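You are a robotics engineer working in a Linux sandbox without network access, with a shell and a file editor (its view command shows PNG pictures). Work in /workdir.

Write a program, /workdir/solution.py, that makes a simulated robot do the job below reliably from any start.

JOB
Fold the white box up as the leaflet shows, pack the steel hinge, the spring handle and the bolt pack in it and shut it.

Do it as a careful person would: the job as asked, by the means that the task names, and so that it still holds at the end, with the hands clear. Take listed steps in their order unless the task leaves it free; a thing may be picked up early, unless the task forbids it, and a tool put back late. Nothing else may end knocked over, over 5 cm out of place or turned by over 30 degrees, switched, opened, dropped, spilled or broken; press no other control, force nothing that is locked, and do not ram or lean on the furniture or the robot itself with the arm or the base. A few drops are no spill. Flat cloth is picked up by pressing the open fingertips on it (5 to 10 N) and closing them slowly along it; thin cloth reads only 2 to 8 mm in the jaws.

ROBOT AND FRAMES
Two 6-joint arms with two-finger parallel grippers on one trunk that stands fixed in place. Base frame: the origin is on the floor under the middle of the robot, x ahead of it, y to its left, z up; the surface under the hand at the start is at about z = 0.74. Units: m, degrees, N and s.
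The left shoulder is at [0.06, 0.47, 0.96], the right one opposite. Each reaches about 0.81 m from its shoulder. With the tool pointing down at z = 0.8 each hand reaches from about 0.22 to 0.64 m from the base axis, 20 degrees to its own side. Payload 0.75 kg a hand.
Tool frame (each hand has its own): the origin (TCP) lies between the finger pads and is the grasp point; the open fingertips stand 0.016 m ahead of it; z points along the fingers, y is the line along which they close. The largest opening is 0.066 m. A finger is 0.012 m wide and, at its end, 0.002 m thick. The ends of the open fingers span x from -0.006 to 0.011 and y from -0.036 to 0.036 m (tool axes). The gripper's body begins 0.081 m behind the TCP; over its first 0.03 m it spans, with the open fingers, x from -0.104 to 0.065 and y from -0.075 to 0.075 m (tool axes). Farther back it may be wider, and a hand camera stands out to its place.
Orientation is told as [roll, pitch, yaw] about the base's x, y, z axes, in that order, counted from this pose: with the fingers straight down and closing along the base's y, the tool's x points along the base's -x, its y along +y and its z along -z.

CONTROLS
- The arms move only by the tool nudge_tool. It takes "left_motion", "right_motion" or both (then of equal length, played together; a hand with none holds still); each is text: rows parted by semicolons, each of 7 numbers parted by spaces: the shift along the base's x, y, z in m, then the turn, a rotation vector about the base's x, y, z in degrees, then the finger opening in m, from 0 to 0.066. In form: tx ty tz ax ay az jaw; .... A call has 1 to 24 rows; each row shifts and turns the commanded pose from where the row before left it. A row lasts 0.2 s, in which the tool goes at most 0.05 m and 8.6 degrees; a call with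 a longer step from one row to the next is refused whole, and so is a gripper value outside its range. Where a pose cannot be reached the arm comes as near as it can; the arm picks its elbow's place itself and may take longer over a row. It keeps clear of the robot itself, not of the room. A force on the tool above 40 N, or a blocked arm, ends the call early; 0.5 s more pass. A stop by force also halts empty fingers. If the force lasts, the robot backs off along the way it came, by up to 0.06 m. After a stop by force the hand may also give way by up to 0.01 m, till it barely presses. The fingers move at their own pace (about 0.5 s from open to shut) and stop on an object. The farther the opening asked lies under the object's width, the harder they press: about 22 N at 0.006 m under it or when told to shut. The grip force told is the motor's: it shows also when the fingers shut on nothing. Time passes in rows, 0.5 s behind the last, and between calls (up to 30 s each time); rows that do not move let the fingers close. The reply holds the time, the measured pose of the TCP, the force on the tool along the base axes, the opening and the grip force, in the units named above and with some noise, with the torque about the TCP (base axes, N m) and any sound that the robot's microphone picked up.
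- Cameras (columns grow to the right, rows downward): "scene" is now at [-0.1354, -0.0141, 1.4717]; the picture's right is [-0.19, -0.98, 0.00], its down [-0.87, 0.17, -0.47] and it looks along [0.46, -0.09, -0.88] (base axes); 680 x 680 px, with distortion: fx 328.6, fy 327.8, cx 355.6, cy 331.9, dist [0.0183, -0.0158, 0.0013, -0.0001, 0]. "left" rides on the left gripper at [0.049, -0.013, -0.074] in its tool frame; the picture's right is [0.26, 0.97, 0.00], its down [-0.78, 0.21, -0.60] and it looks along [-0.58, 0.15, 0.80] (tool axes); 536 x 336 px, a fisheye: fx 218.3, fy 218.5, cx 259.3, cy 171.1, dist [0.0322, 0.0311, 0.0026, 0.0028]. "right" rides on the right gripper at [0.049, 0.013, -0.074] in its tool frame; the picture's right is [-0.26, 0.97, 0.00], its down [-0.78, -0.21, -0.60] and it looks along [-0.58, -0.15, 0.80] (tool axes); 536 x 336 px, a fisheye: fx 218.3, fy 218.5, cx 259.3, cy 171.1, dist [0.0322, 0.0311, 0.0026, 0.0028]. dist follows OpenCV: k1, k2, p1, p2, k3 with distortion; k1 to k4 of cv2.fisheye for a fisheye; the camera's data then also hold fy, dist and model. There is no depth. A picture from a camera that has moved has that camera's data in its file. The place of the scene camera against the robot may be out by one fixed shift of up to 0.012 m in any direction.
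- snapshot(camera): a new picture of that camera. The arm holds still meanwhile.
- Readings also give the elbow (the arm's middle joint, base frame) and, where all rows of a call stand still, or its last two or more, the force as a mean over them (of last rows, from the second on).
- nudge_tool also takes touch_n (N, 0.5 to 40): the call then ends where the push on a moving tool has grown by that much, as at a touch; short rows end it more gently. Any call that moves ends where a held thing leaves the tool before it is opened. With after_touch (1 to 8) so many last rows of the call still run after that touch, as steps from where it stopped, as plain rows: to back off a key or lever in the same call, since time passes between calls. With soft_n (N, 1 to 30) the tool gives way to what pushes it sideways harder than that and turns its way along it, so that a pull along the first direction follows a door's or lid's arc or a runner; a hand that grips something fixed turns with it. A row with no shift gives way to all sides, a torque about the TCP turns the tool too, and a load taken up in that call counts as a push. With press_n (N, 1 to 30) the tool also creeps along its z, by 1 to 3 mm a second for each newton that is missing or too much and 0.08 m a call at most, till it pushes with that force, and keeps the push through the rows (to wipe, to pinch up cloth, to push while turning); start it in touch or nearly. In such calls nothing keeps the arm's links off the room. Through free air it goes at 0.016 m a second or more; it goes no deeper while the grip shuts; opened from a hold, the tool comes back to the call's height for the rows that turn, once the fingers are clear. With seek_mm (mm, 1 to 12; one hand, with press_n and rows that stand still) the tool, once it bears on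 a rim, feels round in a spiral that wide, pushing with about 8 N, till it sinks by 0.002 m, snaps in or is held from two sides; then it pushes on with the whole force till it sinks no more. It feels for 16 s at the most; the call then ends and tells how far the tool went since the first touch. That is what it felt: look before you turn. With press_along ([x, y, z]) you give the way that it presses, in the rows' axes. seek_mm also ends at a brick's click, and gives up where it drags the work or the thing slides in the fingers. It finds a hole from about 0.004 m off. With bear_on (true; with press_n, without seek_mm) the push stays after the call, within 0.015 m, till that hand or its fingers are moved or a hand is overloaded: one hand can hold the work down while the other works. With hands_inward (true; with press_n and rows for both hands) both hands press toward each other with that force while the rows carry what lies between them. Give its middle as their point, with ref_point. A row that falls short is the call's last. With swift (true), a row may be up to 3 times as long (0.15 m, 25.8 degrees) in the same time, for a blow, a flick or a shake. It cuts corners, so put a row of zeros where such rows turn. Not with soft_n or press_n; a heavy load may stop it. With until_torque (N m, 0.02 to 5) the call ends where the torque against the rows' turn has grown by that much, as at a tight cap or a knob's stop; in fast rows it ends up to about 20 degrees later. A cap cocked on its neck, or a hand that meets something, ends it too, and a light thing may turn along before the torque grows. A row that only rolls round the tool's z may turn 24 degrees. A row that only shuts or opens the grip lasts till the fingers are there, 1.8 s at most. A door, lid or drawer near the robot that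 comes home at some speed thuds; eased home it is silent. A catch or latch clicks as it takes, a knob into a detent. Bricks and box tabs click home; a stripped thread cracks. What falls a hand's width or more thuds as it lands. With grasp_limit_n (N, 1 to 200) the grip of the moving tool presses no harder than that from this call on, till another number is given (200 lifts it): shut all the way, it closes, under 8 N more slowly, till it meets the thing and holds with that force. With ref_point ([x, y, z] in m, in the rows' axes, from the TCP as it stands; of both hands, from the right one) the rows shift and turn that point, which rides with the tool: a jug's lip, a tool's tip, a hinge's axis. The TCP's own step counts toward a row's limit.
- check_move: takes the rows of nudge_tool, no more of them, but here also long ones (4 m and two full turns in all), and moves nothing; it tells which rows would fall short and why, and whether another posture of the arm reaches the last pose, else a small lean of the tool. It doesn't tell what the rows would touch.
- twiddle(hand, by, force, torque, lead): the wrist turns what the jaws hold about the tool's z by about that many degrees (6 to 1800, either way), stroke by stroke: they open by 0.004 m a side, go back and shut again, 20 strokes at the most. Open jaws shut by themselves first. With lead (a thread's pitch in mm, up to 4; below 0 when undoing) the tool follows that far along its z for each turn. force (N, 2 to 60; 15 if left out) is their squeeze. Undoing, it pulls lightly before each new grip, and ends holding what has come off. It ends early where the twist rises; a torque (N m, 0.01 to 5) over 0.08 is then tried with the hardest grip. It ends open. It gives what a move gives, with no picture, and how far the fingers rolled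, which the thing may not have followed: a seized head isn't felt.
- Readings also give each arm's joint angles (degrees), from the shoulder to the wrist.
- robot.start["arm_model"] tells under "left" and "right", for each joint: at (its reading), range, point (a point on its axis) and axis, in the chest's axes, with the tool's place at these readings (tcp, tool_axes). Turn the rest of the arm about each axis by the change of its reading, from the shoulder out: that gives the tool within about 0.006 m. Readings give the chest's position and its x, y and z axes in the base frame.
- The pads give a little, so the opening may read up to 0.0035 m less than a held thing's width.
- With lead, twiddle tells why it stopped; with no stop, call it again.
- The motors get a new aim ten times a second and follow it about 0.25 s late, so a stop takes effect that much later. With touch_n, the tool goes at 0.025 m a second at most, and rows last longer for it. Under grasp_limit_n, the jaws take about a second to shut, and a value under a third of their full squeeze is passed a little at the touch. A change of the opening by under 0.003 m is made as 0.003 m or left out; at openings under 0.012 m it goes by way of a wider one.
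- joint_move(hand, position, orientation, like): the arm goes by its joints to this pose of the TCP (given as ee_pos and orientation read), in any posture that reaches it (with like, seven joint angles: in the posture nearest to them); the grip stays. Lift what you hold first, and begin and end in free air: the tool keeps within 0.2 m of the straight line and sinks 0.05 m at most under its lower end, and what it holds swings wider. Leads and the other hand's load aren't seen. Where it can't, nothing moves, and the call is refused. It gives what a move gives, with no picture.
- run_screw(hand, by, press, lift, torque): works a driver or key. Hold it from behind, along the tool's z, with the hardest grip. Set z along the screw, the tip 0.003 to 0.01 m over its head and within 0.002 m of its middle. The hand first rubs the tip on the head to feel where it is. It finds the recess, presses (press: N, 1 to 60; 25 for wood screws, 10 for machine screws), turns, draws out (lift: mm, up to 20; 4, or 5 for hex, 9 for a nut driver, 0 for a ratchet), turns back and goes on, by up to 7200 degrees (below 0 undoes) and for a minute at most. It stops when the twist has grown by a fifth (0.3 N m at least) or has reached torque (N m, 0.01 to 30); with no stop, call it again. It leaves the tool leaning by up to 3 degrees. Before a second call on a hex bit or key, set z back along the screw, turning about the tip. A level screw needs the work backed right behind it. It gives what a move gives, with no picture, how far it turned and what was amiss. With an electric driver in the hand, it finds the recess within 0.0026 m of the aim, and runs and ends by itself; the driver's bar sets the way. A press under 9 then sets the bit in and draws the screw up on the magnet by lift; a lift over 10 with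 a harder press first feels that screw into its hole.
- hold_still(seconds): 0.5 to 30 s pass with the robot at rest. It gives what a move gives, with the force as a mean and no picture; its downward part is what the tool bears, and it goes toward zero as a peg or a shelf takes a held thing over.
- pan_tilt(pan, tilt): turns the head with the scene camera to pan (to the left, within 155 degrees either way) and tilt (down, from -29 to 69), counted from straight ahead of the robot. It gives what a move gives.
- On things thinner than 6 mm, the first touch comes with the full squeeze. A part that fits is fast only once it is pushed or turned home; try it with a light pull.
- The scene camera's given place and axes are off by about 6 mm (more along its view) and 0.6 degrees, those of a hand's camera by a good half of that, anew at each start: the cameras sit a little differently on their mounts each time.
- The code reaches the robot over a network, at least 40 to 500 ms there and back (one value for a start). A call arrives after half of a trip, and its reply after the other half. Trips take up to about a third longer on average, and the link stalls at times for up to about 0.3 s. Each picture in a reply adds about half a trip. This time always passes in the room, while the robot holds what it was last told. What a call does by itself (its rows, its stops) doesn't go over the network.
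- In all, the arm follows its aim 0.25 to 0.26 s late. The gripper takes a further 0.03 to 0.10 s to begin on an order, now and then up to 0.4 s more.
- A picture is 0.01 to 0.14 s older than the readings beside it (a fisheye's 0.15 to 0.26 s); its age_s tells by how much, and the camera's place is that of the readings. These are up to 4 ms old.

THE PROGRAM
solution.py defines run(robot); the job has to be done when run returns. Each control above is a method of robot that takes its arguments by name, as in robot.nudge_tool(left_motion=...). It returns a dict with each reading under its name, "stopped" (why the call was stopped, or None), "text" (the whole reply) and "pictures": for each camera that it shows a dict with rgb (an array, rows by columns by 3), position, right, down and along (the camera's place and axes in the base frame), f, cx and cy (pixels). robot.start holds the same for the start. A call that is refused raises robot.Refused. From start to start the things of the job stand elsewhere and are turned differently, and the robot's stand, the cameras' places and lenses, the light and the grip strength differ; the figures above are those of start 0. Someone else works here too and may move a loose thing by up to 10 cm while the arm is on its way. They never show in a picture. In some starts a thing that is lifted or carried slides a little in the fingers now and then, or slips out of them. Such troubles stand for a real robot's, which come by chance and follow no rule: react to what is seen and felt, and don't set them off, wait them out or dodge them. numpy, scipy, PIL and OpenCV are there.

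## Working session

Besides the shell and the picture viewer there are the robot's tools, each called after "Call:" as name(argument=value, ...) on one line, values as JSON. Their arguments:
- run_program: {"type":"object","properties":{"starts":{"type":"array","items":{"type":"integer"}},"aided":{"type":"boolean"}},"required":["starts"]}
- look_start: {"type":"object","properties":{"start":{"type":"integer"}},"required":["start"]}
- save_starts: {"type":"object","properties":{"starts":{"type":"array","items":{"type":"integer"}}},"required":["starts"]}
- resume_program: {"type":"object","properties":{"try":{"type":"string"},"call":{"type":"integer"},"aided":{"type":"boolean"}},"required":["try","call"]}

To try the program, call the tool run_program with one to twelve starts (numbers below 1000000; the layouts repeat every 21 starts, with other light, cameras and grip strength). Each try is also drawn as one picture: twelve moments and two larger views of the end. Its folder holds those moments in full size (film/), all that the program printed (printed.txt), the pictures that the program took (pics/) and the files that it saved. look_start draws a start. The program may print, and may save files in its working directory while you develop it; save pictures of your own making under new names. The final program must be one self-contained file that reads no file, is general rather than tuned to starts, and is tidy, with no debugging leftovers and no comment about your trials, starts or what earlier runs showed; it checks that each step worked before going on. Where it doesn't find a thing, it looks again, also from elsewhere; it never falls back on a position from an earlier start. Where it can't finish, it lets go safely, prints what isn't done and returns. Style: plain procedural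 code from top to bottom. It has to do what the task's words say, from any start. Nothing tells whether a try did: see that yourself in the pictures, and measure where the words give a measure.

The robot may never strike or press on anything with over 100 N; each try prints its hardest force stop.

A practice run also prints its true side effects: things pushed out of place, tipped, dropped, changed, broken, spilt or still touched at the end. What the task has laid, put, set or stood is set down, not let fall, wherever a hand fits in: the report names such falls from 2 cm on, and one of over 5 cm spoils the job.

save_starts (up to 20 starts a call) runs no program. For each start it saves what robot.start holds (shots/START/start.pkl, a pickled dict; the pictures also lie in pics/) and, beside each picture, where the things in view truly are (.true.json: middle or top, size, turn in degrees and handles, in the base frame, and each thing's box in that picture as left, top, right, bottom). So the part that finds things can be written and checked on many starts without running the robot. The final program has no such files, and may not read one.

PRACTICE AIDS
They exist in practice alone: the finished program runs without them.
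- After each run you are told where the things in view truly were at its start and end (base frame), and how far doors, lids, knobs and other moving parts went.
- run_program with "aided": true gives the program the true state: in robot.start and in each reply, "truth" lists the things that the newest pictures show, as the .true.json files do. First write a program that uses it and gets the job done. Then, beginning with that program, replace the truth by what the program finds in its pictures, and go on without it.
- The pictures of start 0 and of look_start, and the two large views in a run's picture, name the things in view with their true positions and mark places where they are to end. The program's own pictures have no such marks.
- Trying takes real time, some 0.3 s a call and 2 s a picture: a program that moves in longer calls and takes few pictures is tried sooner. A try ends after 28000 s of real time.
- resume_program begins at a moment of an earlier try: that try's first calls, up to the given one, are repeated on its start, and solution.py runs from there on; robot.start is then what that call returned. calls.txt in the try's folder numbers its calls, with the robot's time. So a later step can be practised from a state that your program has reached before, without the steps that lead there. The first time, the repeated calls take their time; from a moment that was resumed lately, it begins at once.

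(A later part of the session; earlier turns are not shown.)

```bash
cd /workdir/dev; wc -l a_kin.py b_see.py c_job.py d_fold.py z_run.py dbg2.py; cat d_fold.py
```

```text
  365 a_kin.py
  475 b_see.py
  307 c_job.py
  555 d_fold.py
   51 z_run.py
   87 dbg2.py
 1840 total
# ---------------------------------------------------------------- bringing the blank to the table's edge

# Degrees by which the fingertip turns in a slot before it takes the blank along.
TWIST_PLAY = 14


def tow_once(goal):
    """Put a fingertip in the far slot and draw the blank toward the goal."""
    def finger(x, y, z, twist=0):
        lean = np.clip(200 * (np.linalg.norm((S['box'][0] - SHOULDER['right'])[:2]) - 0.43), 12, 30)
        return at(x, y, z, (lean, 0), twist, 30, -1)

    start, path, press = S['box'], [], dict(press_n=3, press_along=DOWN)
    play = np.clip(in_box_axes(goal[0] + rz(goal[1]) @ (0.075, -0.05, 0))[1] + 50, -11, 11)
    twist = -TWIST_PLAY if np.linalg.norm(goal[0] - start[0]) > 0.06 else np.clip(2 * (goal[1] - start[1]), -TWIST_PLAY, TWIST_PLAY)
    approach(right=finger(62, -50, 40))
    move(right=finger(62, -50, 5), step=10)
    move(right=finger(62, -50, 5), rest=3, **press)
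    move(right=finger(86, -50, 5), step=4, **press)
    for part in np.linspace(0, 1, 9)[1:]:
        S['box'] = blend(start, goal, part)
        path.append(finger(86 - 8 * part, -50 + play * min(1, 3 * part), 5, twist * min(1, 2 * part)))
    move(right=path, step=7, turn=3, **press)
    lag = (path[-1][0] - actual('right')[0]) * (1, 1, 0)
    move(right=(path[-1][0] + lag,) + path[-1][1:], step=4, **press)
    move(right=path[-1], step=4, **press)
    lift_off('right', (-10, 0, 45))
    stand_by('right')


def overhang(x=65, y=118):
    """How far (mm) a spot, as a rule that where the near side is pressed down, lies beyond the table's edge."""
    return 1000 * (S['edge'] - table_place(box_point((x, y, 0)))[1])


def tow():
    """Bring the flat blank to the table's edge, so that its near side overhangs."""
    goal = work_places()[0]
    for _ in range(5):
        look()
        along, _, turn = offset_from(goal)
        if abs(along) < 24 and -13 < turn < 18 and 48 < overhang() < 84:
            return True
        tow_once(goal)
    return False


# ---------------------------------------------------------------- sides and ears

# Card springs back to about two thirds of its deepest bend, if that is kept up for so many seconds.
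CREASE_TIME = 8
ANY_FOLD = np.arange(0, 121, 4)


def bend_of(name):
    """A panel's measured fold; a slight one can't be told from none."""
    return S['folds'][name] * (S['folds'][name] > 25)


def standing(*names):
    """Look whether these panels stand up."""
    look(*({name: ANY_FOLD} for name in names))
    return all(S['folds'][name] > 55 for name in names)


def on_far_side(angle, jaw=0, out=19, finger=0, lean=20):
    """The hand round the far side when that stands at an angle, so many mm from its crease."""
    upright = at(-35, -86.5, 1.5 + out, (lean, 0), 90, jaw, finger)
    return swung(upright, (0, -86.5, 1.5), (-1, 0, 0), angle - 90)


def pinch_far_side(angle, out=19):
    approach(right=on_far_side(angle, 50, 90))
    move(right=on_far_side(angle, 50, out), step=15)
    set_jaw('right', 0)


def slide_by_far_side(goal, out=19):
    start, path = S['box'], []
    for part in np.linspace(0, 1, 6):
        S['box'] = blend(start, goal, part)
        path.append(shifted(on_far_side(85, 0, out), UP))
    move(right=path, step=10, turn=4)
    set_jaw('right', 30)
    move(right=on_far_side(85, 30, 90), step=20)
    stand_by('right')


def bring_to(goal, out=19):
    """Slide the box to a place by its standing far side, pinched so many mm from its crease."""
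    for _ in range(4):
        if (np.abs(offset_from(goal)) < (15, 9, 6)).all():
            return
        pinch_far_side(85, out)
        slide_by_far_side(goal, out)
        look({'far side': ANY_FOLD})
    raise RuntimeError('the box does not come to its place')


def raise_far_side():
    """Tip the blank over the table's edge, so that a finger gets under the far side, and fold that up."""
    def thumb(z):
        return at(65, 118 + min(z, 0) / 6, z, (-15, -10), 90)

    def under(jaw, out=19):
        return shifted(on_far_side(42, jaw, out, -1, max(20, S['box'][1] - 36)), (0, -12, 3))

    if standing('far side'):
        return True
    if S['folds']['far side'] > 25:
        pinch_far_side(45)
    elif tow():
        approach(left=thumb(60), right=under(OPEN, 85))
        move(left=thumb(12), step=15)
        move(left=thumb(1 + 57 * overhang() / overhang(-35, -139.5)), step=5)
        move(right=under(OPEN), step=10)
        move(left=[thumb(0), thumb(12)], step=6)
        move(left=thumb(90), step=20)
        move(right=[under(jaw) for jaw in (54, 42, 30, 18, 0)], step=5, rest=3)
    else:
        return False
    move(right=[on_far_side(angle) for angle in (*range(55, 136, 10), *range(125, 84, -10))], step=10, turn=6)
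    slide_by_far_side(work_places()[1])
    stand_by('left')
    return standing('far side')


def crease_side(finger, first):
    """Push a side over with a fingertip, from a first angle to well past upright, and let it come back."""
    move(left=[finger(angle) for angle in (*range(first, 141, 10), 148)], step=10)
    wait(CREASE_TIME)
    move(left=[finger(angle) for angle in range(140, 69, -10)] + [shifted(finger(70), 45 * UP)], step=12)


def raise_near_side():
    """Hook the near side up where it overhangs, then crease the far one as deeply."""
    def near(angle):
        return at(42, 86.5 + 42 * cos(angle), 1.5 + 42 * sin(angle), (-28, -25 + max(angle, 0) / 10), 90, 40, 1)

    def far(angle):
        return at(42, -86.5 - 44 * cos(angle), 1.5 + 44 * sin(angle), (-26, -40 + angle / 6), 95)

    if standing('near side', 'far side'):
        return True
    bring_to(work_places()[1])
    holding, outside = at(-25, -3, 6, (24, 5), 10), shifted(near(-20), (0, 34, 0))
    approach(left=shifted(outside, 95 * UP), right=shifted(holding, 85 * UP))
    move(left=outside, step=20)
    hold_down('right', holding, 10)
    crease_side(near, -20)
    go(left=shifted(far(60), (0, -22, 50)))
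    move(left=shifted(far(60), (0, -22, 5)), step=15)
    crease_side(far, 60)
    lift_off('right', 80 * UP)
    stand_by(*HANDS)
    return standing('near side', 'far side')


def fold_ear(hand, side, end):
    """Pinch an ear from above and swing it in, well past its place; a back one farther, lest it jam the back wall."""
    sx, sy = ENDS[end], SIDES[side]
    radius, last = (27, 149) if end == 'front' else (36, 156)

    def pinch(angle, jaw=0, z=30):
        flat = at(sx * (78.3 + radius), sy * 86.5, z, (0, 0), 270 if (side, end) == ('far', 'front') else 90, jaw)
        return swung(swung(flat, (sx * 78.3, sy * 86.5, 0), (0, 0, -sx * sy), angle), (0, sy * 86.5, 1.5), (sy, 0, 0), -3)

    first = bend_of(f'{side} {end} ear')
    go(**{hand: pinch(first, 50, 85)})
    move_hand(hand, pinch(first, 50), step=15)
    set_jaw(hand, 0)
    move_hand(hand, [pinch(angle) for angle in np.linspace(first, last, 12)], step=10)
    wait(CREASE_TIME)
    move_hand(hand, [pinch(angle) for angle in np.linspace(last, 85, 5)], step=10)
    set_jaw(hand, 25)
    move_hand(hand, pinch(85, 25, 90), step=20)


def fold_ears(end, hand, helper, holding):
    ears = {side: f'{side} {end} ear' for side in SIDES}
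    if standing(*ears.values()):
        return True
    bring_to(work_places()[2])
    approach(**{helper: shifted(holding(), 85 * UP)})
    hold_down(helper, holding(), 6)
    for side, ear in ears.items():
        if S['folds'][ear] <= 55:
            fold_ear(hand, side, end)
    lift_off(helper, 90 * UP)
    stand_by(*HANDS)
    return standing(*ears.values())


def fold_front_ears():
    return fold_ears('front', 'left', 'right', lambda: at(-150, -10, 6, (10, 0), 90))


def fold_back_ears():
    return fold_ears('back', 'right', 'left', lambda: at(115, -40, 6, (-20, 0), 0))


# ---------------------------------------------------------------- the front wall

def on_floor():
    return at(-50, -4, 6, (28, 8), -10)


def astride_front(z, lean, jaw):
    return at(78, 8, z, (lean, -5), 0, jaw)


def inner_finger(x, z, jaw, lean):
    return at(x, 12, z, (lean, -8), 0, jaw, -1)


def measure_front():
    """Find which shape the front has: flat, creased, half raised, or rolled up."""
    view = look({'front wall': (0,)})
    shapes = [(0, 0, 0), (0, 22, 3), (0, 42, 5), (0, 55, 8), (90, 80, 100)]
    shapes += [(wall, *rest) for wall in (34, 42, 50) for rest in ((0, 0), (30, 5), (55, 8), (52, 54))]
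    shapes = [dict(zip(('front wall', 'wall top', 'inner wall'), shape)) for shape in shapes]
    S['folds'].update(max(shapes, key=lambda shape: edge_evidence(view, {**S['folds'], **shape})))
    return S['folds']['front wall'], S['folds']['wall top']


def hook_up(holding, crease, radius, last):
    """Hook a panel up where it overhangs and crease it, while the other hand holds the card down behind it."""
    def hook(angle, out=0):
        lean = -50 + 0.1 * max(angle, 0), 5 - 0.17 * angle
        return at(crease + radius * cos(angle) + out, 40 - 0.2 * angle, 3 + radius * sin(angle), lean, 0)

    bring_to(work_places()[2])
    outside = at(228, 45, -28, (-50, 8), 0)
    approach(left=shifted(outside, 120 * UP), right=shifted(holding(), 85 * UP))
    hold_down('right', holding(), 12)
    move(left=outside, step=20)
    move(left=[hook(angle) for angle in (-40, -20, 0, 10)], step=8)
    move(left=[hook(angle) for angle in np.linspace(20, last, 9)], step=8)
    wait(CREASE_TIME)
    move(left=[hook(0.8 * last), hook(0.6 * last, 5), hook(0.5 * last, 50), shifted(hook(last, 100), 70 * UP)], step=12)
    lift_off('right', 80 * UP)
    stand_by(*HANDS)


def crease_inner_wall():
    """Crease the inner wall beforehand, so that rolling it doesn't drive the front wall in between the sides."""
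    if measure_front()[1] < 40:
        hook_up(lambda: at(105, -2, 6, (38, 0), 0), 134, 45, 108)
    return measure_front()[1] >= 40


def raise_front_wall():
    if S['folds']['front wall'] == 0:
        hook_up(lambda: at(15, -4, 6, (30, 8), -10), 83, 44, 88)
    return measure_front()[0] > 0


def tabs_clicked():
    return ' '.join(S['heard']).count('click') >= 2


def squeeze_front():
    """Squeeze both front walls together, and roll the hand so that it draws the inner one down till its tabs click."""
    for lean in (10, 2, 10, -2, 2):
        move(left=[astride_front(18, lean, 28), astride_front(18, lean, 0)], step=5, turn=4, rest=6)
        if opening('left') < 6:
            break
        for more in (8, 16):
            if not tabs_clicked():
                move(left=astride_front(17, lean + more, 0), turn=4, rest=2)
        if tabs_clicked():
            break
    set_jaw('left', 34)
    move(left=[astride_front(25, 0, 34), astride_front(110, -10, 50)], step=15)


def roll_front():
    """Stand the front wall up with the outer finger, while the inner one takes the inner wall over the ears and down."""
    rolled = measure_front()[0] > 80
    if not rolled:
        bring_to(work_places()[2])
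    approach(left=astride_front(90, -10, 40) if rolled else inner_finger(175, 135, 60, -47), right=shifted(on_floor(), 85 * UP))
    hold_down('right', on_floor(), 10)
    if not rolled:
        move(left=[inner_finger(x, 88, 60, -47) for x in (170, 110)], step=20)
        servo('left', [inner_finger(*place) for place in (
            (80, 88, 60, -47), (58, 88, 60, -47), (47, 87, 60, -47), (46, 84, 58, -45), (46, 75, 55, -38), (43, 64, 54, -28),
            (42, 54, 53, -20), (44, 44, 50, -13), (49, 34, 44, -6), (55, 26, 37, 0), (60, 21, 31, 4))])
    squeeze_front()
    lift_off('right', 80 * UP)
    stand_by(*HANDS)
    if measure_front()[0] < 80 or not tabs_clicked():
        return False
    S['folds'].update({'near side': 89, 'far side': 89, 'near front ear': 90, 'far front ear': 90})
    return True


# ---------------------------------------------------------------- lid, wings and flap

LID_SCAN = {'back wall': np.arange(0, 97, 4), 'lid': np.arange(0, 33, 4)}


def measure_lid(*scans):
    """Measure the open lid, and first put the tray back in its place should it have strayed."""
    view = look(LID_SCAN, *scans)
    if S['anchored'] or (np.abs(offset_from(work_places()[2])) < (45, 28, 15)).all():
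        return view
    bring_to(work_places()[2], 34)
    return look(LID_SCAN, *scans)


def on_front_wall(jaw=0, z=12):
    return at(78, -10, z, (0, -12), 0, jaw)


def anchor():
    """Hold the tray by its front wall with the left hand."""
    if not S['anchored']:
        approach(left=on_front_wall(40, 80))
        move(left=on_front_wall(40), step=15)
        set_jaw('left', 0)
        S['anchored'] = True


def lid_axes(wall, lid):
    """The lid's crease, the way along the lid and its inward normal, with the back wall and the lid at these angles."""
    crease = np.array([-81.5 - 53 * cos(wall), 0, 1.5 + 53 * sin(wall)])
    return crease, np.array([-cos(wall + lid), 0, sin(wall + lid)]), np.array([sin(wall + lid), 0, cos(wall + lid)])


def raise_back_wall():
    """Tip the tray so that a finger gets under the flap, and fold the back wall and the lid up with it."""
    def finger(x, z, lean=45):
        return at(x, -40, z, (lean, 12), 90)

    def arc(angle, radius):
        return finger(-81.5 - radius * cos(angle), radius * sin(angle))

    def tipped(angle):
        return swung(on_front_wall(), (81.5, 0, 0), (0, 1, 0), angle)

    measure_lid()
    anchor()
    go(right=finger(-375, 90))
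    move(right=finger(-360, 20), step=15)
    move(left=[tipped(5), tipped(11)], turn=3)
    move(right=finger(-305, 20), step=15)
    move(left=[tipped(8), tipped(4), tipped(0), on_front_wall(z=10)], right=[arc(angle, 222) for angle in (10, 15, 20, 25)], step=15)
    move(right=[arc(angle, 222 - angle / 5) for angle in range(35, 96, 10)], step=20)
    move(right=[finger(-40, 198), finger(-12, 188)], step=15)
    wait(CREASE_TIME)
    move(right=[finger(-80, 205), finger(-150, 200), finger(-230, 185), finger(-300, 200, 35)], step=20)
    stand_by('right')
    look({'back wall': np.arange(0, 61, 4), 'lid': np.arange(0, 111, 5)})
    return S['folds']['back wall'] > 25


def crease_wing(side):
    """Pinch a wing from the lid's free end, lift the lid by it to where the wrist turns well, and bend the wing in."""
    def pinch(lid, angle, jaw=0, back=0):
        _, along, inward = lid_axes(*lifted)
        out = np.array([0, SIDES[side] * cos(angle), 0]) + inward * sin(angle)
        crease, way, _ = lid_axes(*lid)
        return pointing(crease + (112 + back) * way + (0, SIDES[side] * 82.5, 0) + 27 * out, -along, np.cross(along, out), jaw)

    resting, lifted, first = (S['folds']['back wall'], S['folds']['lid']), (50, 14), bend_of(side + ' wing')
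    go(right=pinch(resting, first, 60, 105))
    move(right=pinch(resting, first, 60), step=15)
    set_jaw('right', 0)
    move(right=[pinch(lifted, angle) for angle in np.linspace(first, 115, 10)], step=10)
    wait(CREASE_TIME)
    move(right=[pinch(lifted, angle) for angle in np.linspace(115, 60, 5)] + [pinch(resting, 60)], step=10)
    set_jaw('right', 25)
    move(right=pinch(resting, 60, 25, 105), step=20)


def crease_wings():
    wings = [side + ' wing' for side in SIDES]
    measure_lid(*({wing: ANY_FOLD} for wing in wings))
    anchor()
    for side in ('far', 'near'):
        if S['folds'][side + ' wing'] < 35:
            crease_wing(side)
    stand_by('right')
    S['folds'].update(dict.fromkeys(wings, 60))
    look(LID_SCAN, *({wing: ANY_FOLD} for wing in wings))
    return all(S['folds'][wing] >= 35 for wing in wings)


def crease_flap():
    """Bend the flap well in, and the lid back meanwhile, so that the hand stays clear of the tray."""
    def pinch(wall, lid, angle, jaw=0, back=0):
        crease, along, inward = lid_axes(wall, lid)
        out = along * cos(angle) + inward * sin(angle)
        return pointing(crease + 153 * along + (18 + back) * out, -out, np.cross((0, 1, 0), out), jaw)

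    measure_lid({'flap': ANY_FOLD})
    anchor()
    first, deepest, last = (S['folds']['back wall'], S['folds']['lid'], bend_of('flap')), (23, -6, 131), (23, 9, 72)
    go(right=pinch(*first, 60, 60))
    move(right=pinch(*first, 60), step=15)
    set_jaw('right', 0)
    move(right=[pinch(*shape) for shape in np.linspace(first, deepest, 14)], step=10)
    wait(CREASE_TIME)
    move(right=[pinch(*shape) for shape in np.linspace(deepest, last, 7)], step=10)
    set_jaw('right', 30)
    move(right=pinch(*last, 30, 60), step=20)
    set_jaw('left', 30)
    move(left=on_front_wall(30, 90), step=15)
    S['anchored'] = False
    stand_by(*HANDS)
    S['folds']['flap'] = 72
    look(LID_SCAN, {'flap': ANY_FOLD})
    return S['folds']['flap'] >= 50


# ---------------------------------------------------------------- packing

def footprint(name, place):
    return cv2.convexHull(np.float32(1000 * part_corners(name, place)[:, :2]))


def free_slots(name):
    """Places in the tray for a part: the handle along the back wall, the others side by side before it."""
    if name == 'spring handle':
        slots = [(-34, y, turn) for y in (0, -10, -19, 15) for turn in (90, 270)]
    else:
        aside = 35 if grip_for(name)[0] < 30 else 27
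        slots = [(21, y, turn) for y in (-aside, aside) for turn in (0, 180)]
    slots = [(box_point((x, y, 0)), S['box'][1] + turn) for x, y, turn in slots]
    others = [footprint(other, place) for other, place in S['parts'].items() if other != name]
    overlaps = [sum(cv2.intersectConvexConvex(footprint(name, slot), other)[0] for other in others) for slot in slots]
    return [slot for slot, area in zip(slots, overlaps) if area < min(overlaps) + 150]


def in_tray(name):
    x, y, _ = in_box_axes(part_corners(name, S['parts'][name])).T
    return -82 < x.min() and x.max() < 68 and np.abs(y).max() < 76


def pack():
    """Set the parts in the tray one by one, until all are seen to lie there."""
    for _ in range(7):
        view = measure_lid()
        for name in PARTS:
            find_part(name, view)
        packed = [name for name in PARTS if in_tray(name)]
        if len(packed) == len(PARTS):
            return True
        plans = [(name, *plan_carry(name, dict.fromkeys(HANDS, free_slots(name)))) for name in PARTS if name not in packed]
        *plan, least = max(plans, key=lambda plan: min(plan[-1], 1))
        if least < -8:
            raise RuntimeError(f'the {plan[0]} is out of reach')
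        carry_part(*plan, 3, 68)
    return False


# ---------------------------------------------------------------- shutting

def behind_lid(wall, lid, out, inside=-1.5, lean=45):
    """The shut fingers so many mm out from the lid's crease and inside of its plane."""
    crease, along, inward = lid_axes(wall, lid)
    x, _, z = crease + out * along + inside * inward
    return at(x, -25, z, (lean, 12), -90)


def on_wing(side, wall, lid, out, away=0):
    """The open jaws astride the lid's side edge: one finger behind the lid, the other so many mm outside the wing."""
    crease, along, inward = lid_axes(wall, lid)
    sy = SIDES[side]
    outward, slant = np.array([0, sy, 0]), min(68, 186 - wall - lid) if side == 'near' else 126 - wall - lid
    across, deep = outward * cos(22) + inward * sin(22), inward * cos(22) - outward * sin(22)
    depth = (OPEN * sin(22) - 1.5 - away) / cos(22) - 6 * sin(slant)
    point = crease + (105 + 5 * sy) * along + (82.5 + out) * outward + depth * deep - OPEN / 2 * across
    return pointing(point, cos(slant) * deep - sin(slant) * along, across, OPEN)


def on_flap(lid, out, jaw, depth, away=0):
    """One fingertip on the lid so many mm from its crease, the other at that depth outside the flap."""
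    crease, along, inward = lid_axes(90, lid)
    tilt = np.degrees(np.arcsin(depth / jaw))
    across, deep = along * cos(tilt) + inward * sin(tilt), inward * cos(tilt) - along * sin(tilt)
    point = crease + (0, 10, 0) + out * along - (1.5 + away) * inward + jaw / 2 * across
    return pointing(point, cos(15) * deep - (0, sin(15), 0), across, jaw)


def lid_slope():
    return 180 - S['folds']['back wall'] - S['folds']['lid']


def tucked_in(*names):
    """Measure the lowered lid, and whether these of its flap and wings hang inside the tray or stick out over it."""
    view = look({'back wall': (88, 84), 'lid': np.arange(30, 97, 3), 'flap': (94, 74, 60, 45)})
    resting = min(72, 18 + 5 * lid_slope())
    for name in names:
        S['folds'][name] = 92
        outside = scan_folds(view, {name: resting - np.array((0, 9, 18)) if name == 'flap' else (40, 25)})
        if edge_evidence(view, {**S['folds'], **outside}) > edge_evidence(view, S['folds']) + 10:
            S['folds'].update(outside)
    return all(S['folds'][name] > 90 for name in names)


def tuck_wings():
    """Lift the lid from behind, squeeze both wings in by its corners and lower it till they are between the sides."""
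    def both(*places):
        return {'left': [on_wing('near', *place) for place in places], 'right': [on_wing('far', *place) for place in places]}

    look(LID_SCAN)
    approach(left=on_wing('near', 88, 18, 125, 25), right=behind_lid(25, 10, 225, 30, 52))
    move(right=[behind_lid(25, 10, 205, -35, 52), behind_lid(25, 10, 135, -25, 52)], step=20)
    move(right=[behind_lid(wall, 12, 135, -10, 52) for wall in (45, 60, 75)], step=20)
    move(right=[behind_lid(88, 15, 125), behind_lid(92, 22, 115)], step=20)
    wait(CREASE_TIME / 2)
    move(right=behind_lid(75, 14, 115, -25), step=20)
    go(right=on_wing('far', 75, 14, 35, 25))
    move(right=[on_wing('far', 75, 14, 35), on_wing('far', 88, 18, 35)], step=15)
    move(left=on_wing('near', 88, 18, 35, 25), step=20)
    for place in (88, 18, 35), (88, 18, 5), (88, 18, -22), (91, 26, -22), (91, 34, -22), (91, 42, -22), (91, 52, -20), (91, 62, -10):
        move(**both(place), step=10)
    move(**both((91, 62, 20, 5), (91, 62, 30, 40), (91, 62, 50, 80)), step=12)
    stand_by(*HANDS)
    S['folds'].update({'near wing': 90, 'far wing': 90, 'near back ear': 90, 'far back ear': 90})
    look({'back wall': np.arange(24, 93, 4), 'lid': np.arange(0, 81, 4)})
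    return lid_slope() < 45


def tuck_flap():
    """Squeeze the flap in by the lid's front edge and lower it behind the front wall; the other hand backs the box."""
    def backing(x, z=22):
        return at(x, -10, z, (30, 15), -90)

    tucked_in('flap')
    first = np.clip(87 - lid_slope(), 56, 74)
    approach(left=on_flap(first, 130, OPEN, 27, 50), right=backing(-125, 70))
    move(left=on_flap(first, 126, OPEN, 27, 12), right=[backing(-110), backing(-88)], step=12)
    for lid, *place, x in ((60, 122, OPEN, 27, -86), (61, 114, 54, 27, -82), (62, 107, 45, 25, -79), (65, 104, 41, 23, -77),
                           (71, 104, 41, 23, -77), (78, 104, 41, 23, -77), (85, 104, 41, 22, -77), (85, 103, OPEN, 17, -88)):
        move(left=on_flap(max(lid, first), *place), right=backing(x), step=8, turn=5, rest=1)
    move(left=on_flap(88, 106, OPEN, 8), right=backing(-120, 60), step=12, turn=4)
    move(left=on_flap(88, 120, OPEN, 8, 70), right=backing(-150, 120), step=15)
    stand_by(*HANDS)
    return tucked_in('flap') and lid_slope() < 16


def press_lid():
    def finger(z):
        return at(45, 0, z, (-10, -15), 0)

    approach(left=finger(110))
    move(left=[finger(80), finger(55)], step=8)
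    wait(CREASE_TIME)
    move(left=finger(120), step=15)
    stand_by('left')
    return tucked_in('flap', 'near wing', 'far wing') and lid_slope() < 4
```

```bash
cd /workdir/dev; cat c_job.py; cat z_run.py
```

```text
# ---------------------------------------------------------------- looking

STANDBY = {'left': tips_at(np.array([0.30, 0.31, 0.96]), tool_axes(-33, 10, 57), OPEN),
           'right': tips_at(np.array([0.30, -0.39, 0.98]), tool_axes(18, 15, 108), OPEN)}

# Survey views: the place on the blank to look at, then which way, how far and how rolled the hand leans.
FIRST_SURVEY = {'left': [((110, 0), 0, 30, 0), ((110, 0), -25, 35, -35), ((110, 0), 20, 35, 40), ((130, 30), -10, 20, 10)],
                'right': [((60, 0), 0, 30, 0), ((60, 0), -20, 20, -50), ((60, 0), 0, 5, -90), ((80, 0), 30, 20, 50)]}
SECOND_SURVEY = {'left': [((60, 0), 20, 30, -20), ((60, 20), 0, 0, -45), ((60, 20), 0, 12, 45), ((100, 0), -50, 45, 45),
                          ((40, -30), -35, 30, 105), ((40, 0), 0, 0, 125)],
                 'right': [((0, -60), 50, 42, 10), ((20, -60), -45, 38, 0), ((20, -30), 0, 28, -90), ((-60, -40), 0, 0, -125),
                           ((-60, -20), 0, 5, 20), ((-60, -30), 0, 0, 130)]}


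def room(hand, pose, points=()):
    """How far (mm) the hand stays from the robot's deck, from the leaflet behind the table and from given points."""
    middles, radii = balls(hand, inverse(hand, *pose[:2]), pose[2])
    along, across = table_place(middles)
    gaps = [np.hypot(np.maximum(middles[:, 0] - DECK_FRONT, 0), np.maximum(middles[:, 2] - DECK_TOP, 0)),
            np.where(along < 0.42, 0.9 * (0.63 + 0.45 * (middles[:, 2] - TABLE) - across), 1),
            np.where(radii > 0.0165, middles[:, 2] - TABLE, 1)]
    if len(points):
        gaps.append(cdist(middles, points).min(1))
    return 1000 * (np.min(gaps, 0) - radii).min()


def viewpoint(hand, target, side, lean, roll, height=0.12):
    """A pose from which the hand's camera sees the target, drawn back as far as the arm's reach needs."""
    toward = heading_of(target - SHOULDER[hand])
    axes = tool_axes(toward + side, lean, toward + 90 + roll)
    tcp, _, _ = tips_at(target - axes[:, 2] * height / cos(lean), axes, OPEN)
    wrist = tcp - WRIST * axes[:, 2] - SHOULDER[hand]
    return tcp - unit(wrist * (1, 1, 0)) * max(np.linalg.norm(wrist) - 0.57, 0) * 1.1, axes, OPEN


def view_from(hand, pose):
    go(**{hand: pose})
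    wait(0.5)
    return take(hand)


def stand_by(*hands):
    go(**{hand: STANDBY[hand] for hand in hands})


def let_go():
    """Open both hands, draw them back along their fingers, raise them and put them out of the way."""
    S['anchored'] = False
    for hand in HANDS:
        take_stock(hand)
        tcp, axes, jaw = S['aim'][hand]
        if np.linalg.norm(tcp - STANDBY[hand][0]) > 0.05:
            jaw = min(OPEN, max(jaw, opening(hand) + 15))
            back = tcp - 0.06 * axes[:, 2]
            high = back + UP * np.clip(TABLE + 0.12 - back[2], 0, 0.12)
            for pose in ((tcp, axes, jaw), (back, axes, jaw), (high, axes, jaw)):
                try:
                    move_hand(hand, pose, step=12, rest=1)
                except RuntimeError as trouble:
                    print('While drawing back:', trouble)
        settle(hand)
        stand_by(hand)


def views_of(target):
    """Views of a place: from the head, again with the arms out of the way, then from each hand in turn."""
    yield take('scene')
    let_go()
    yield take('scene')
    for hand in HANDS:
        view = view_from(hand, viewpoint(hand, target, 0, 25, 0, 0.26))
        stand_by(hand)
        yield view


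def look(*scans, turn=30):
    """Find the box anew. Each scan gives ranges for some folds; their angles are measured together."""
    unsure = hanging_on(name for scan in scans for name in scan)
    sure = [number for number in NUMBER.values() if number not in unsure]
    for view in views_of(S['box'][0]):
        guesses = [S['box']] + [seek_box(view, S['box'], 150, turn, rim_share) for rim_share in (0.4, 0.15)]
        box, _, _, share = max((fit_box(view, guess, sure) for guess in guesses), key=lambda fit: fit[3])
        if share > 0.45:
            S['box'] = box
            for scan in scans:
                S['folds'].update(scan_folds(view, scan))
            return view
    raise RuntimeError('the box was not found')


def approach(**poses):
    """Bring the hands near their work, and make sure that the box still lies where it did."""
    go(**poses)
    view = take('scene')
    frames = panel_frames(level_frame(S['box']), S['folds'])
    (panels, *_), sought = match_outline(view, frames, ALL_PANELS, 3)
    if sought > 30 and len(panels) < 0.4 * sought:
        raise RuntimeError('the box has been moved')


def offset_from(box):
    """How far the box lies from that place: in mm along and across the table, and in degrees."""
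    return np.r_[1000 * np.array(table_place(S['box'][0] - box[0])), wrap(S['box'][1] - box[1])]


def survey(aims):
    """Picture the flat blank from several postures of each arm, and calibrate if it lay still meanwhile."""
    view = look()
    before, seen = S['box'], [(view, match_blank(view))]
    for hand in HANDS:
        for (x, y), side, lean, roll in aims[hand]:
            pose = viewpoint(hand, box_point((x, y, 0)), side, lean, roll)
            if ease(hand, pose) > 0 and room(hand, pose) > 10:
                view = view_from(hand, pose)
                seen.append((view, match_blank(view)))
        stand_by(hand)
    look()
    seen = [(view, matches) for view, matches in seen if matches]
    cameras = [view['camera'] for view, _ in seen]
    if np.abs(offset_from(before)).max() > 2.5 or 'scene' not in cameras or min(map(cameras.count, HANDS)) < 2:
        return False
    S['surveys'].append((before, seen))
    calibrate()
    for hand in HANDS:
        settle(hand)
    return True


def first_survey():
    stand_by(*HANDS)
    look(turn=90)
    return survey(FIRST_SURVEY)


def second_survey():
    return survey(SECOND_SURVEY)


# ---------------------------------------------------------------- carrying the parts

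# For each grip: its width, the widest opening before it (mm), and how far askew (degrees) the fingers may close.
GRIPS = {'spring handle': (22, OPEN, 40), 'steel hinge': (16, 44, 30), 'bolt pack': (40, OPEN, 20), 'leaves': (46, OPEN, 10)}
LEANS, MOST_TILT = range(0, 53, 4), 28


def find_part(name, *views):
    """Where a part lies, on the table or on the card, in these views or else in new ones."""
    for view in chain(views, views_of(S['parts'].get(name, (on_table(0.38, 0.4),))[0])):
        place = seek_part(view, name, on_table(0.3, 0.42), 300)
        if place:
            S['parts'][name] = place
            return place
    raise RuntimeError(f'the {name} was not found')


def grip_for(name):
    """Where its knuckle gave no hold, the hinge may lie upturned; then it is taken by its leaves."""
    missed = sum(np.linalg.norm(place - S['parts'][name][0]) < 0.03 for place in S['missed'])
    return GRIPS['leaves' if name == 'steel hinge' and missed % 2 else name]


def grip(middle, heading, lean, jaw, height=0, back=0):
    """The hand round a part that lies along a heading, leaning that way; so many mm higher and farther back."""
    axes = rz(heading) @ ry(-lean) @ FINGERS_DOWN
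    tcp = middle - axes @ (0.004, 0, 0.006)
    lowest = min((axes @ (x, 0, TIP))[2] for x in (-0.001, 0.009))
    tcp[2] = TABLE - lowest + (height + 1) / 1000
    return tcp - back / 1000 * axes[:, 2], axes, jaw


def box_edges(box):
    return placed(panel_frames(level_frame(box), S['folds']), EDGE_PANEL, EDGE_POINT)


def plan_carry(name, goals):
    """The best hand, turn against the part, leans at both ends and goal for carrying it, and the least room (mm) left."""
    def margin(hand, place, lean, jaw):
        low, middle, high = (grip(*place, lean, jaw, height) for height in (0, 20, 80))
        least = min(ease(hand, low), ease(hand, high), 15)
        return least if least < -20 else min(least, room(hand, low, points) + 4, room(hand, middle, points) + 4)

    (middle, heading), (width, _, askew) = S['parts'][name], grip_for(name)
    others = [part_corners(other, place) for other, place in S['parts'].items() if other != name]
    points = np.concatenate([box_edges(S['box'])] + others)
    points = points[points[:, 2] > TABLE + 0.02]
    turns = [flip + skew for flip in (0, 180) for skew in range(-40, 41, 10) if abs(skew) <= askew]
    plans = []
    for hand in HANDS:
        ends = [(margin(hand, goal, lean, width + 6), rank, lean, goal) for rank, goal in enumerate(goals[hand]) for lean in LEANS]
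        for turn, lean in product(turns, LEANS):
            first = margin(hand, (middle, heading + turn), lean, min(OPEN, width + 24))
            for last, rank, end_lean, goal in ends if first > -30 else ():
                if 0 <= lean - end_lean <= MOST_TILT:
                    cost = 0.1 * lean + 0.25 * (lean - end_lean) + 0.3 * abs(wrap(turn, 180)) + 0.5 * rank
                    plans.append((min(first, last) + (first + last) / 2 - cost, hand, turn, (lean, end_lean), goal, min(first, last)))
    return max(plans, key=lambda plan: plan[0], default=(0, None, 0, None, None, -np.inf))[1:]


def carry_part(name, hand, turn, leans, goal, floor, over):
    """Pick a part up, carry it so many mm over the table and set it down on a floor of that height.

    Where the hand leans less at the goal, the part's far end comes down first, and the part swivels between the pads.
    """
    def holding():
        return width - 8 < opening(hand) < width + 20

    (width, widest, _), (middle, heading), (lean, end_lean) = grip_for(name), S['parts'][name], leans
    above = grip(middle, heading + turn, lean, OPEN, 25, 95)
    seen = seek_part(view_from(hand, above), name, middle, 20)
    if seen and np.linalg.norm(seen[0] - middle) < 0.02 and abs(wrap(seen[1] - heading, 180)) < 15:
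        middle, heading = seen[0], heading + wrap(seen[1] - heading, 180)
    else:
        stand_by(hand)
        if np.linalg.norm(find_part(name)[0] - middle) > 0.005:
            return
        go(**{hand: above})
    source, dip = (middle, heading + turn), PARTS[name][0] / 2 * sin(lean - end_lean)
    jaw = min(widest, width + 26 + abs(wrap(turn, 180)) / 2)
    feel_down(hand, [grip(*source, lean, jaw, 13, back) for back in (50, 0)])
    set_jaw(hand, 0)
    low, height = actual(hand)[0][2], over + dip
    if holding():
        lift_off(hand, 20 * UP)
    if holding():
        move_hand(hand, grip(*source, lean, 0, height), step=15)
        height += height - 1000 * (actual(hand)[0][2] - low)
        move_hand(hand, grip(*source, lean, 0, height), step=15)
        go(**{hand: grip(*goal, end_lean, 0, height)})
        S['parts'][name] = goal
    else:
        S['missed'].append(middle)
        goal, end_lean = source, lean
    if opening(hand) > 1.5:
        feel_down(hand, [grip(*goal, end_lean, 0, floor + 13)], 2 + dip / 6)
    set_jaw(hand, min(OPEN, max(width, opening(hand)) + 10))
    tcp, axes, jaw = S['aim'][hand]
    back = 0.04 * axes[:, 2]
    move_hand(hand, [(tcp + 0.03 * UP - back / 4, axes, jaw), (tcp + 0.08 * UP - back, axes, jaw)], step=15)
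    settle(hand)
    stand_by(hand)


def work_places():
    """Where the box is to lie: for its first side, for its second, and for all the rest."""
    return [(on_table(along, S['edge'] + across), heading)
            for along, across, heading in ((0.26, 0.058, 51), (0.31, 0.072, 48), (0.275, 0.068, 78))]


def blend(a, b, part):
    return a[0] + (b[0] - a[0]) * part, a[1] + (b[1] - a[1]) * part


def swept_by_work():
    """Points of the table that the blank will pass over, or the hand that lifts its far side."""
    stops = [S['box']] + work_places()
    points = [box_edges(blend(a, b, part))[::2] for a, b in zip(stops, stops[1:]) for part in np.linspace(0, 1, 7)]
    reach = np.stack(np.broadcast_arrays(*np.mgrid[-110:30:15, -235:-140:15], 0), -1).reshape(-1, 3)
    return np.concatenate(points + [stops[1][0] + reach @ rz(stops[1][1]).T / 1000])


def clearance(name, middles, headings, tree):
    """How far (mm) a part at each of these places would lie from the nearest of the points."""
    length, width = PARTS[name][:2]
    axis = np.stack([cos(headings), sin(headings)], -1) * (length - 0.6 * width) / 2000
    return 1000 * np.min([tree.query(middles[..., :2] + k * axis)[0] for k in (-1, -0.5, 0, 0.5, 1)], 0) - width / 2


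def free_places(name, view, swept, enough):
    """For each hand, the free places on the table where it best reaches the part again; enough mm of room will do."""
    table = on_table(*np.mgrid[0.05:0.8:0.005, 0.15:0.7:0.005])
    taken = sample(~(view['wood'] & view['clear']), project(view, table)) > 0.7
    taken &= np.linalg.norm(table - S['parts'][name][0], axis=-1) > 0.065
    along, across = table_place(table)
    taken |= (along < 0.13) | (along > S['end']) | (across < S['edge']) | (across > 0.64)
    tree = cKDTree(np.r_[table[taken], swept][:, :2])
    spots, places = table[::2, ::2][~taken[::2, ::2]], {hand: [] for hand in HANDS}
    for hand in HANDS:
        away = (spots - SHOULDER[hand])[:, :2]
        headings = heading_of(away.T)
        free = clearance(name, spots, headings, tree)
        worth = np.minimum(free, enough) - 150 * np.maximum(np.linalg.norm(away, axis=1) - 0.58, 0)
        worth[free < 14] = -np.inf
        while worth.max() > -np.inf and len(places[hand]) < 6:
            best = worth.argmax()
            places[hand] += [(spots[best], headings[best] + turn) for turn in (0, 180)]
            worth[np.linalg.norm(spots - spots[best], axis=1) < 0.045] = -np.inf
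    return places


def clear_the_way():
    """Set aside those parts that lie where the box is to be folded."""
    for _ in range(10):
        view = look()
        measure_table(view)
        swept = swept_by_work()
        tree = cKDTree(swept[:, :2])
        in_way = [name for name in PARTS if clearance(name, *find_part(name, view), tree) < 12]
        if not in_way:
            return True
        plans = [(name, *plan_carry(name, free_places(name, view, swept, 32))) for name in in_way]
        *plan, least = max(plans, key=lambda plan: min(plan[-1], 5))
        if least < -5:
            raise RuntimeError(f'the {plan[0]} is out of reach')
        carry_part(*plan, 0, 30)
    return False


# ---------------------------------------------------------------- the job

STEPS = [('measure the blank', first_survey), ('clear the way', clear_the_way), ('bring the blank to the edge', tow),
         ('measure the blank there', second_survey), ('raise the far side', raise_far_side),
         ('raise the near side', raise_near_side), ('fold the front ears in', fold_front_ears),
         ('fold the back ears in', fold_back_ears), ('crease the inner wall', crease_inner_wall),
         ('raise the front wall', raise_front_wall), ('roll the inner wall over', roll_front),
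         ('raise the back wall', raise_back_wall), ('fold the wings', crease_wings), ('fold the flap', crease_flap),
         ('pack the parts', pack), ('tuck the wings in', tuck_wings),
         ('tuck the flap in', tuck_flap), ('press the lid shut', press_lid)]


def given_place(picture):
    u, _, v = np.linalg.svd([picture['right'], picture['down'], picture['along']])
    return u @ v, np.array(picture['position'], float)


def begin(robot):
    S.clear()
    S.update(robot=robot, reply=robot.start, heard=[], told={}, aim={}, way={}, wood={}, parts={}, missed=[], surveys=[],
             errors={'left': np.zeros(16), 'right': np.zeros(16), 'scene': np.zeros(6)},
             mount={'scene': given_place(robot.start['pictures']['scene'])},
             box=(on_table(0.1, 0.4), 45.0), folds=dict.fromkeys(PANELS, 0.0), end=0.64, anchored=False)
    for hand in HANDS:
        (tcp, tool), (axes, eye) = reading(hand), given_place(robot.start['pictures'][hand])
        S['mount'][hand] = axes @ tool, (eye - tcp) @ tool
        S['aim'][hand] = tcp, tool, OPEN
    for hand in HANDS:
        settle(hand)


def carry_out(task, step):
    """Try a step until its own check says that it has worked."""
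    for _ in range(3):
        try:
            if step():
                return True
            print(f'It did not yet work to {task}.')
        except (RuntimeError, S['robot'].Refused) as trouble:
            print(f'Trouble while trying to {task}: {trouble}')
        let_go()
    return False


def run(robot):
    begin(robot)
    for number, (task, step) in enumerate(STEPS):
        if not carry_out(task, step):
            print('Not done:', '; '.join(task for task, _ in STEPS[number:]))
            return
    print('The box is folded, packed and shut.')
```

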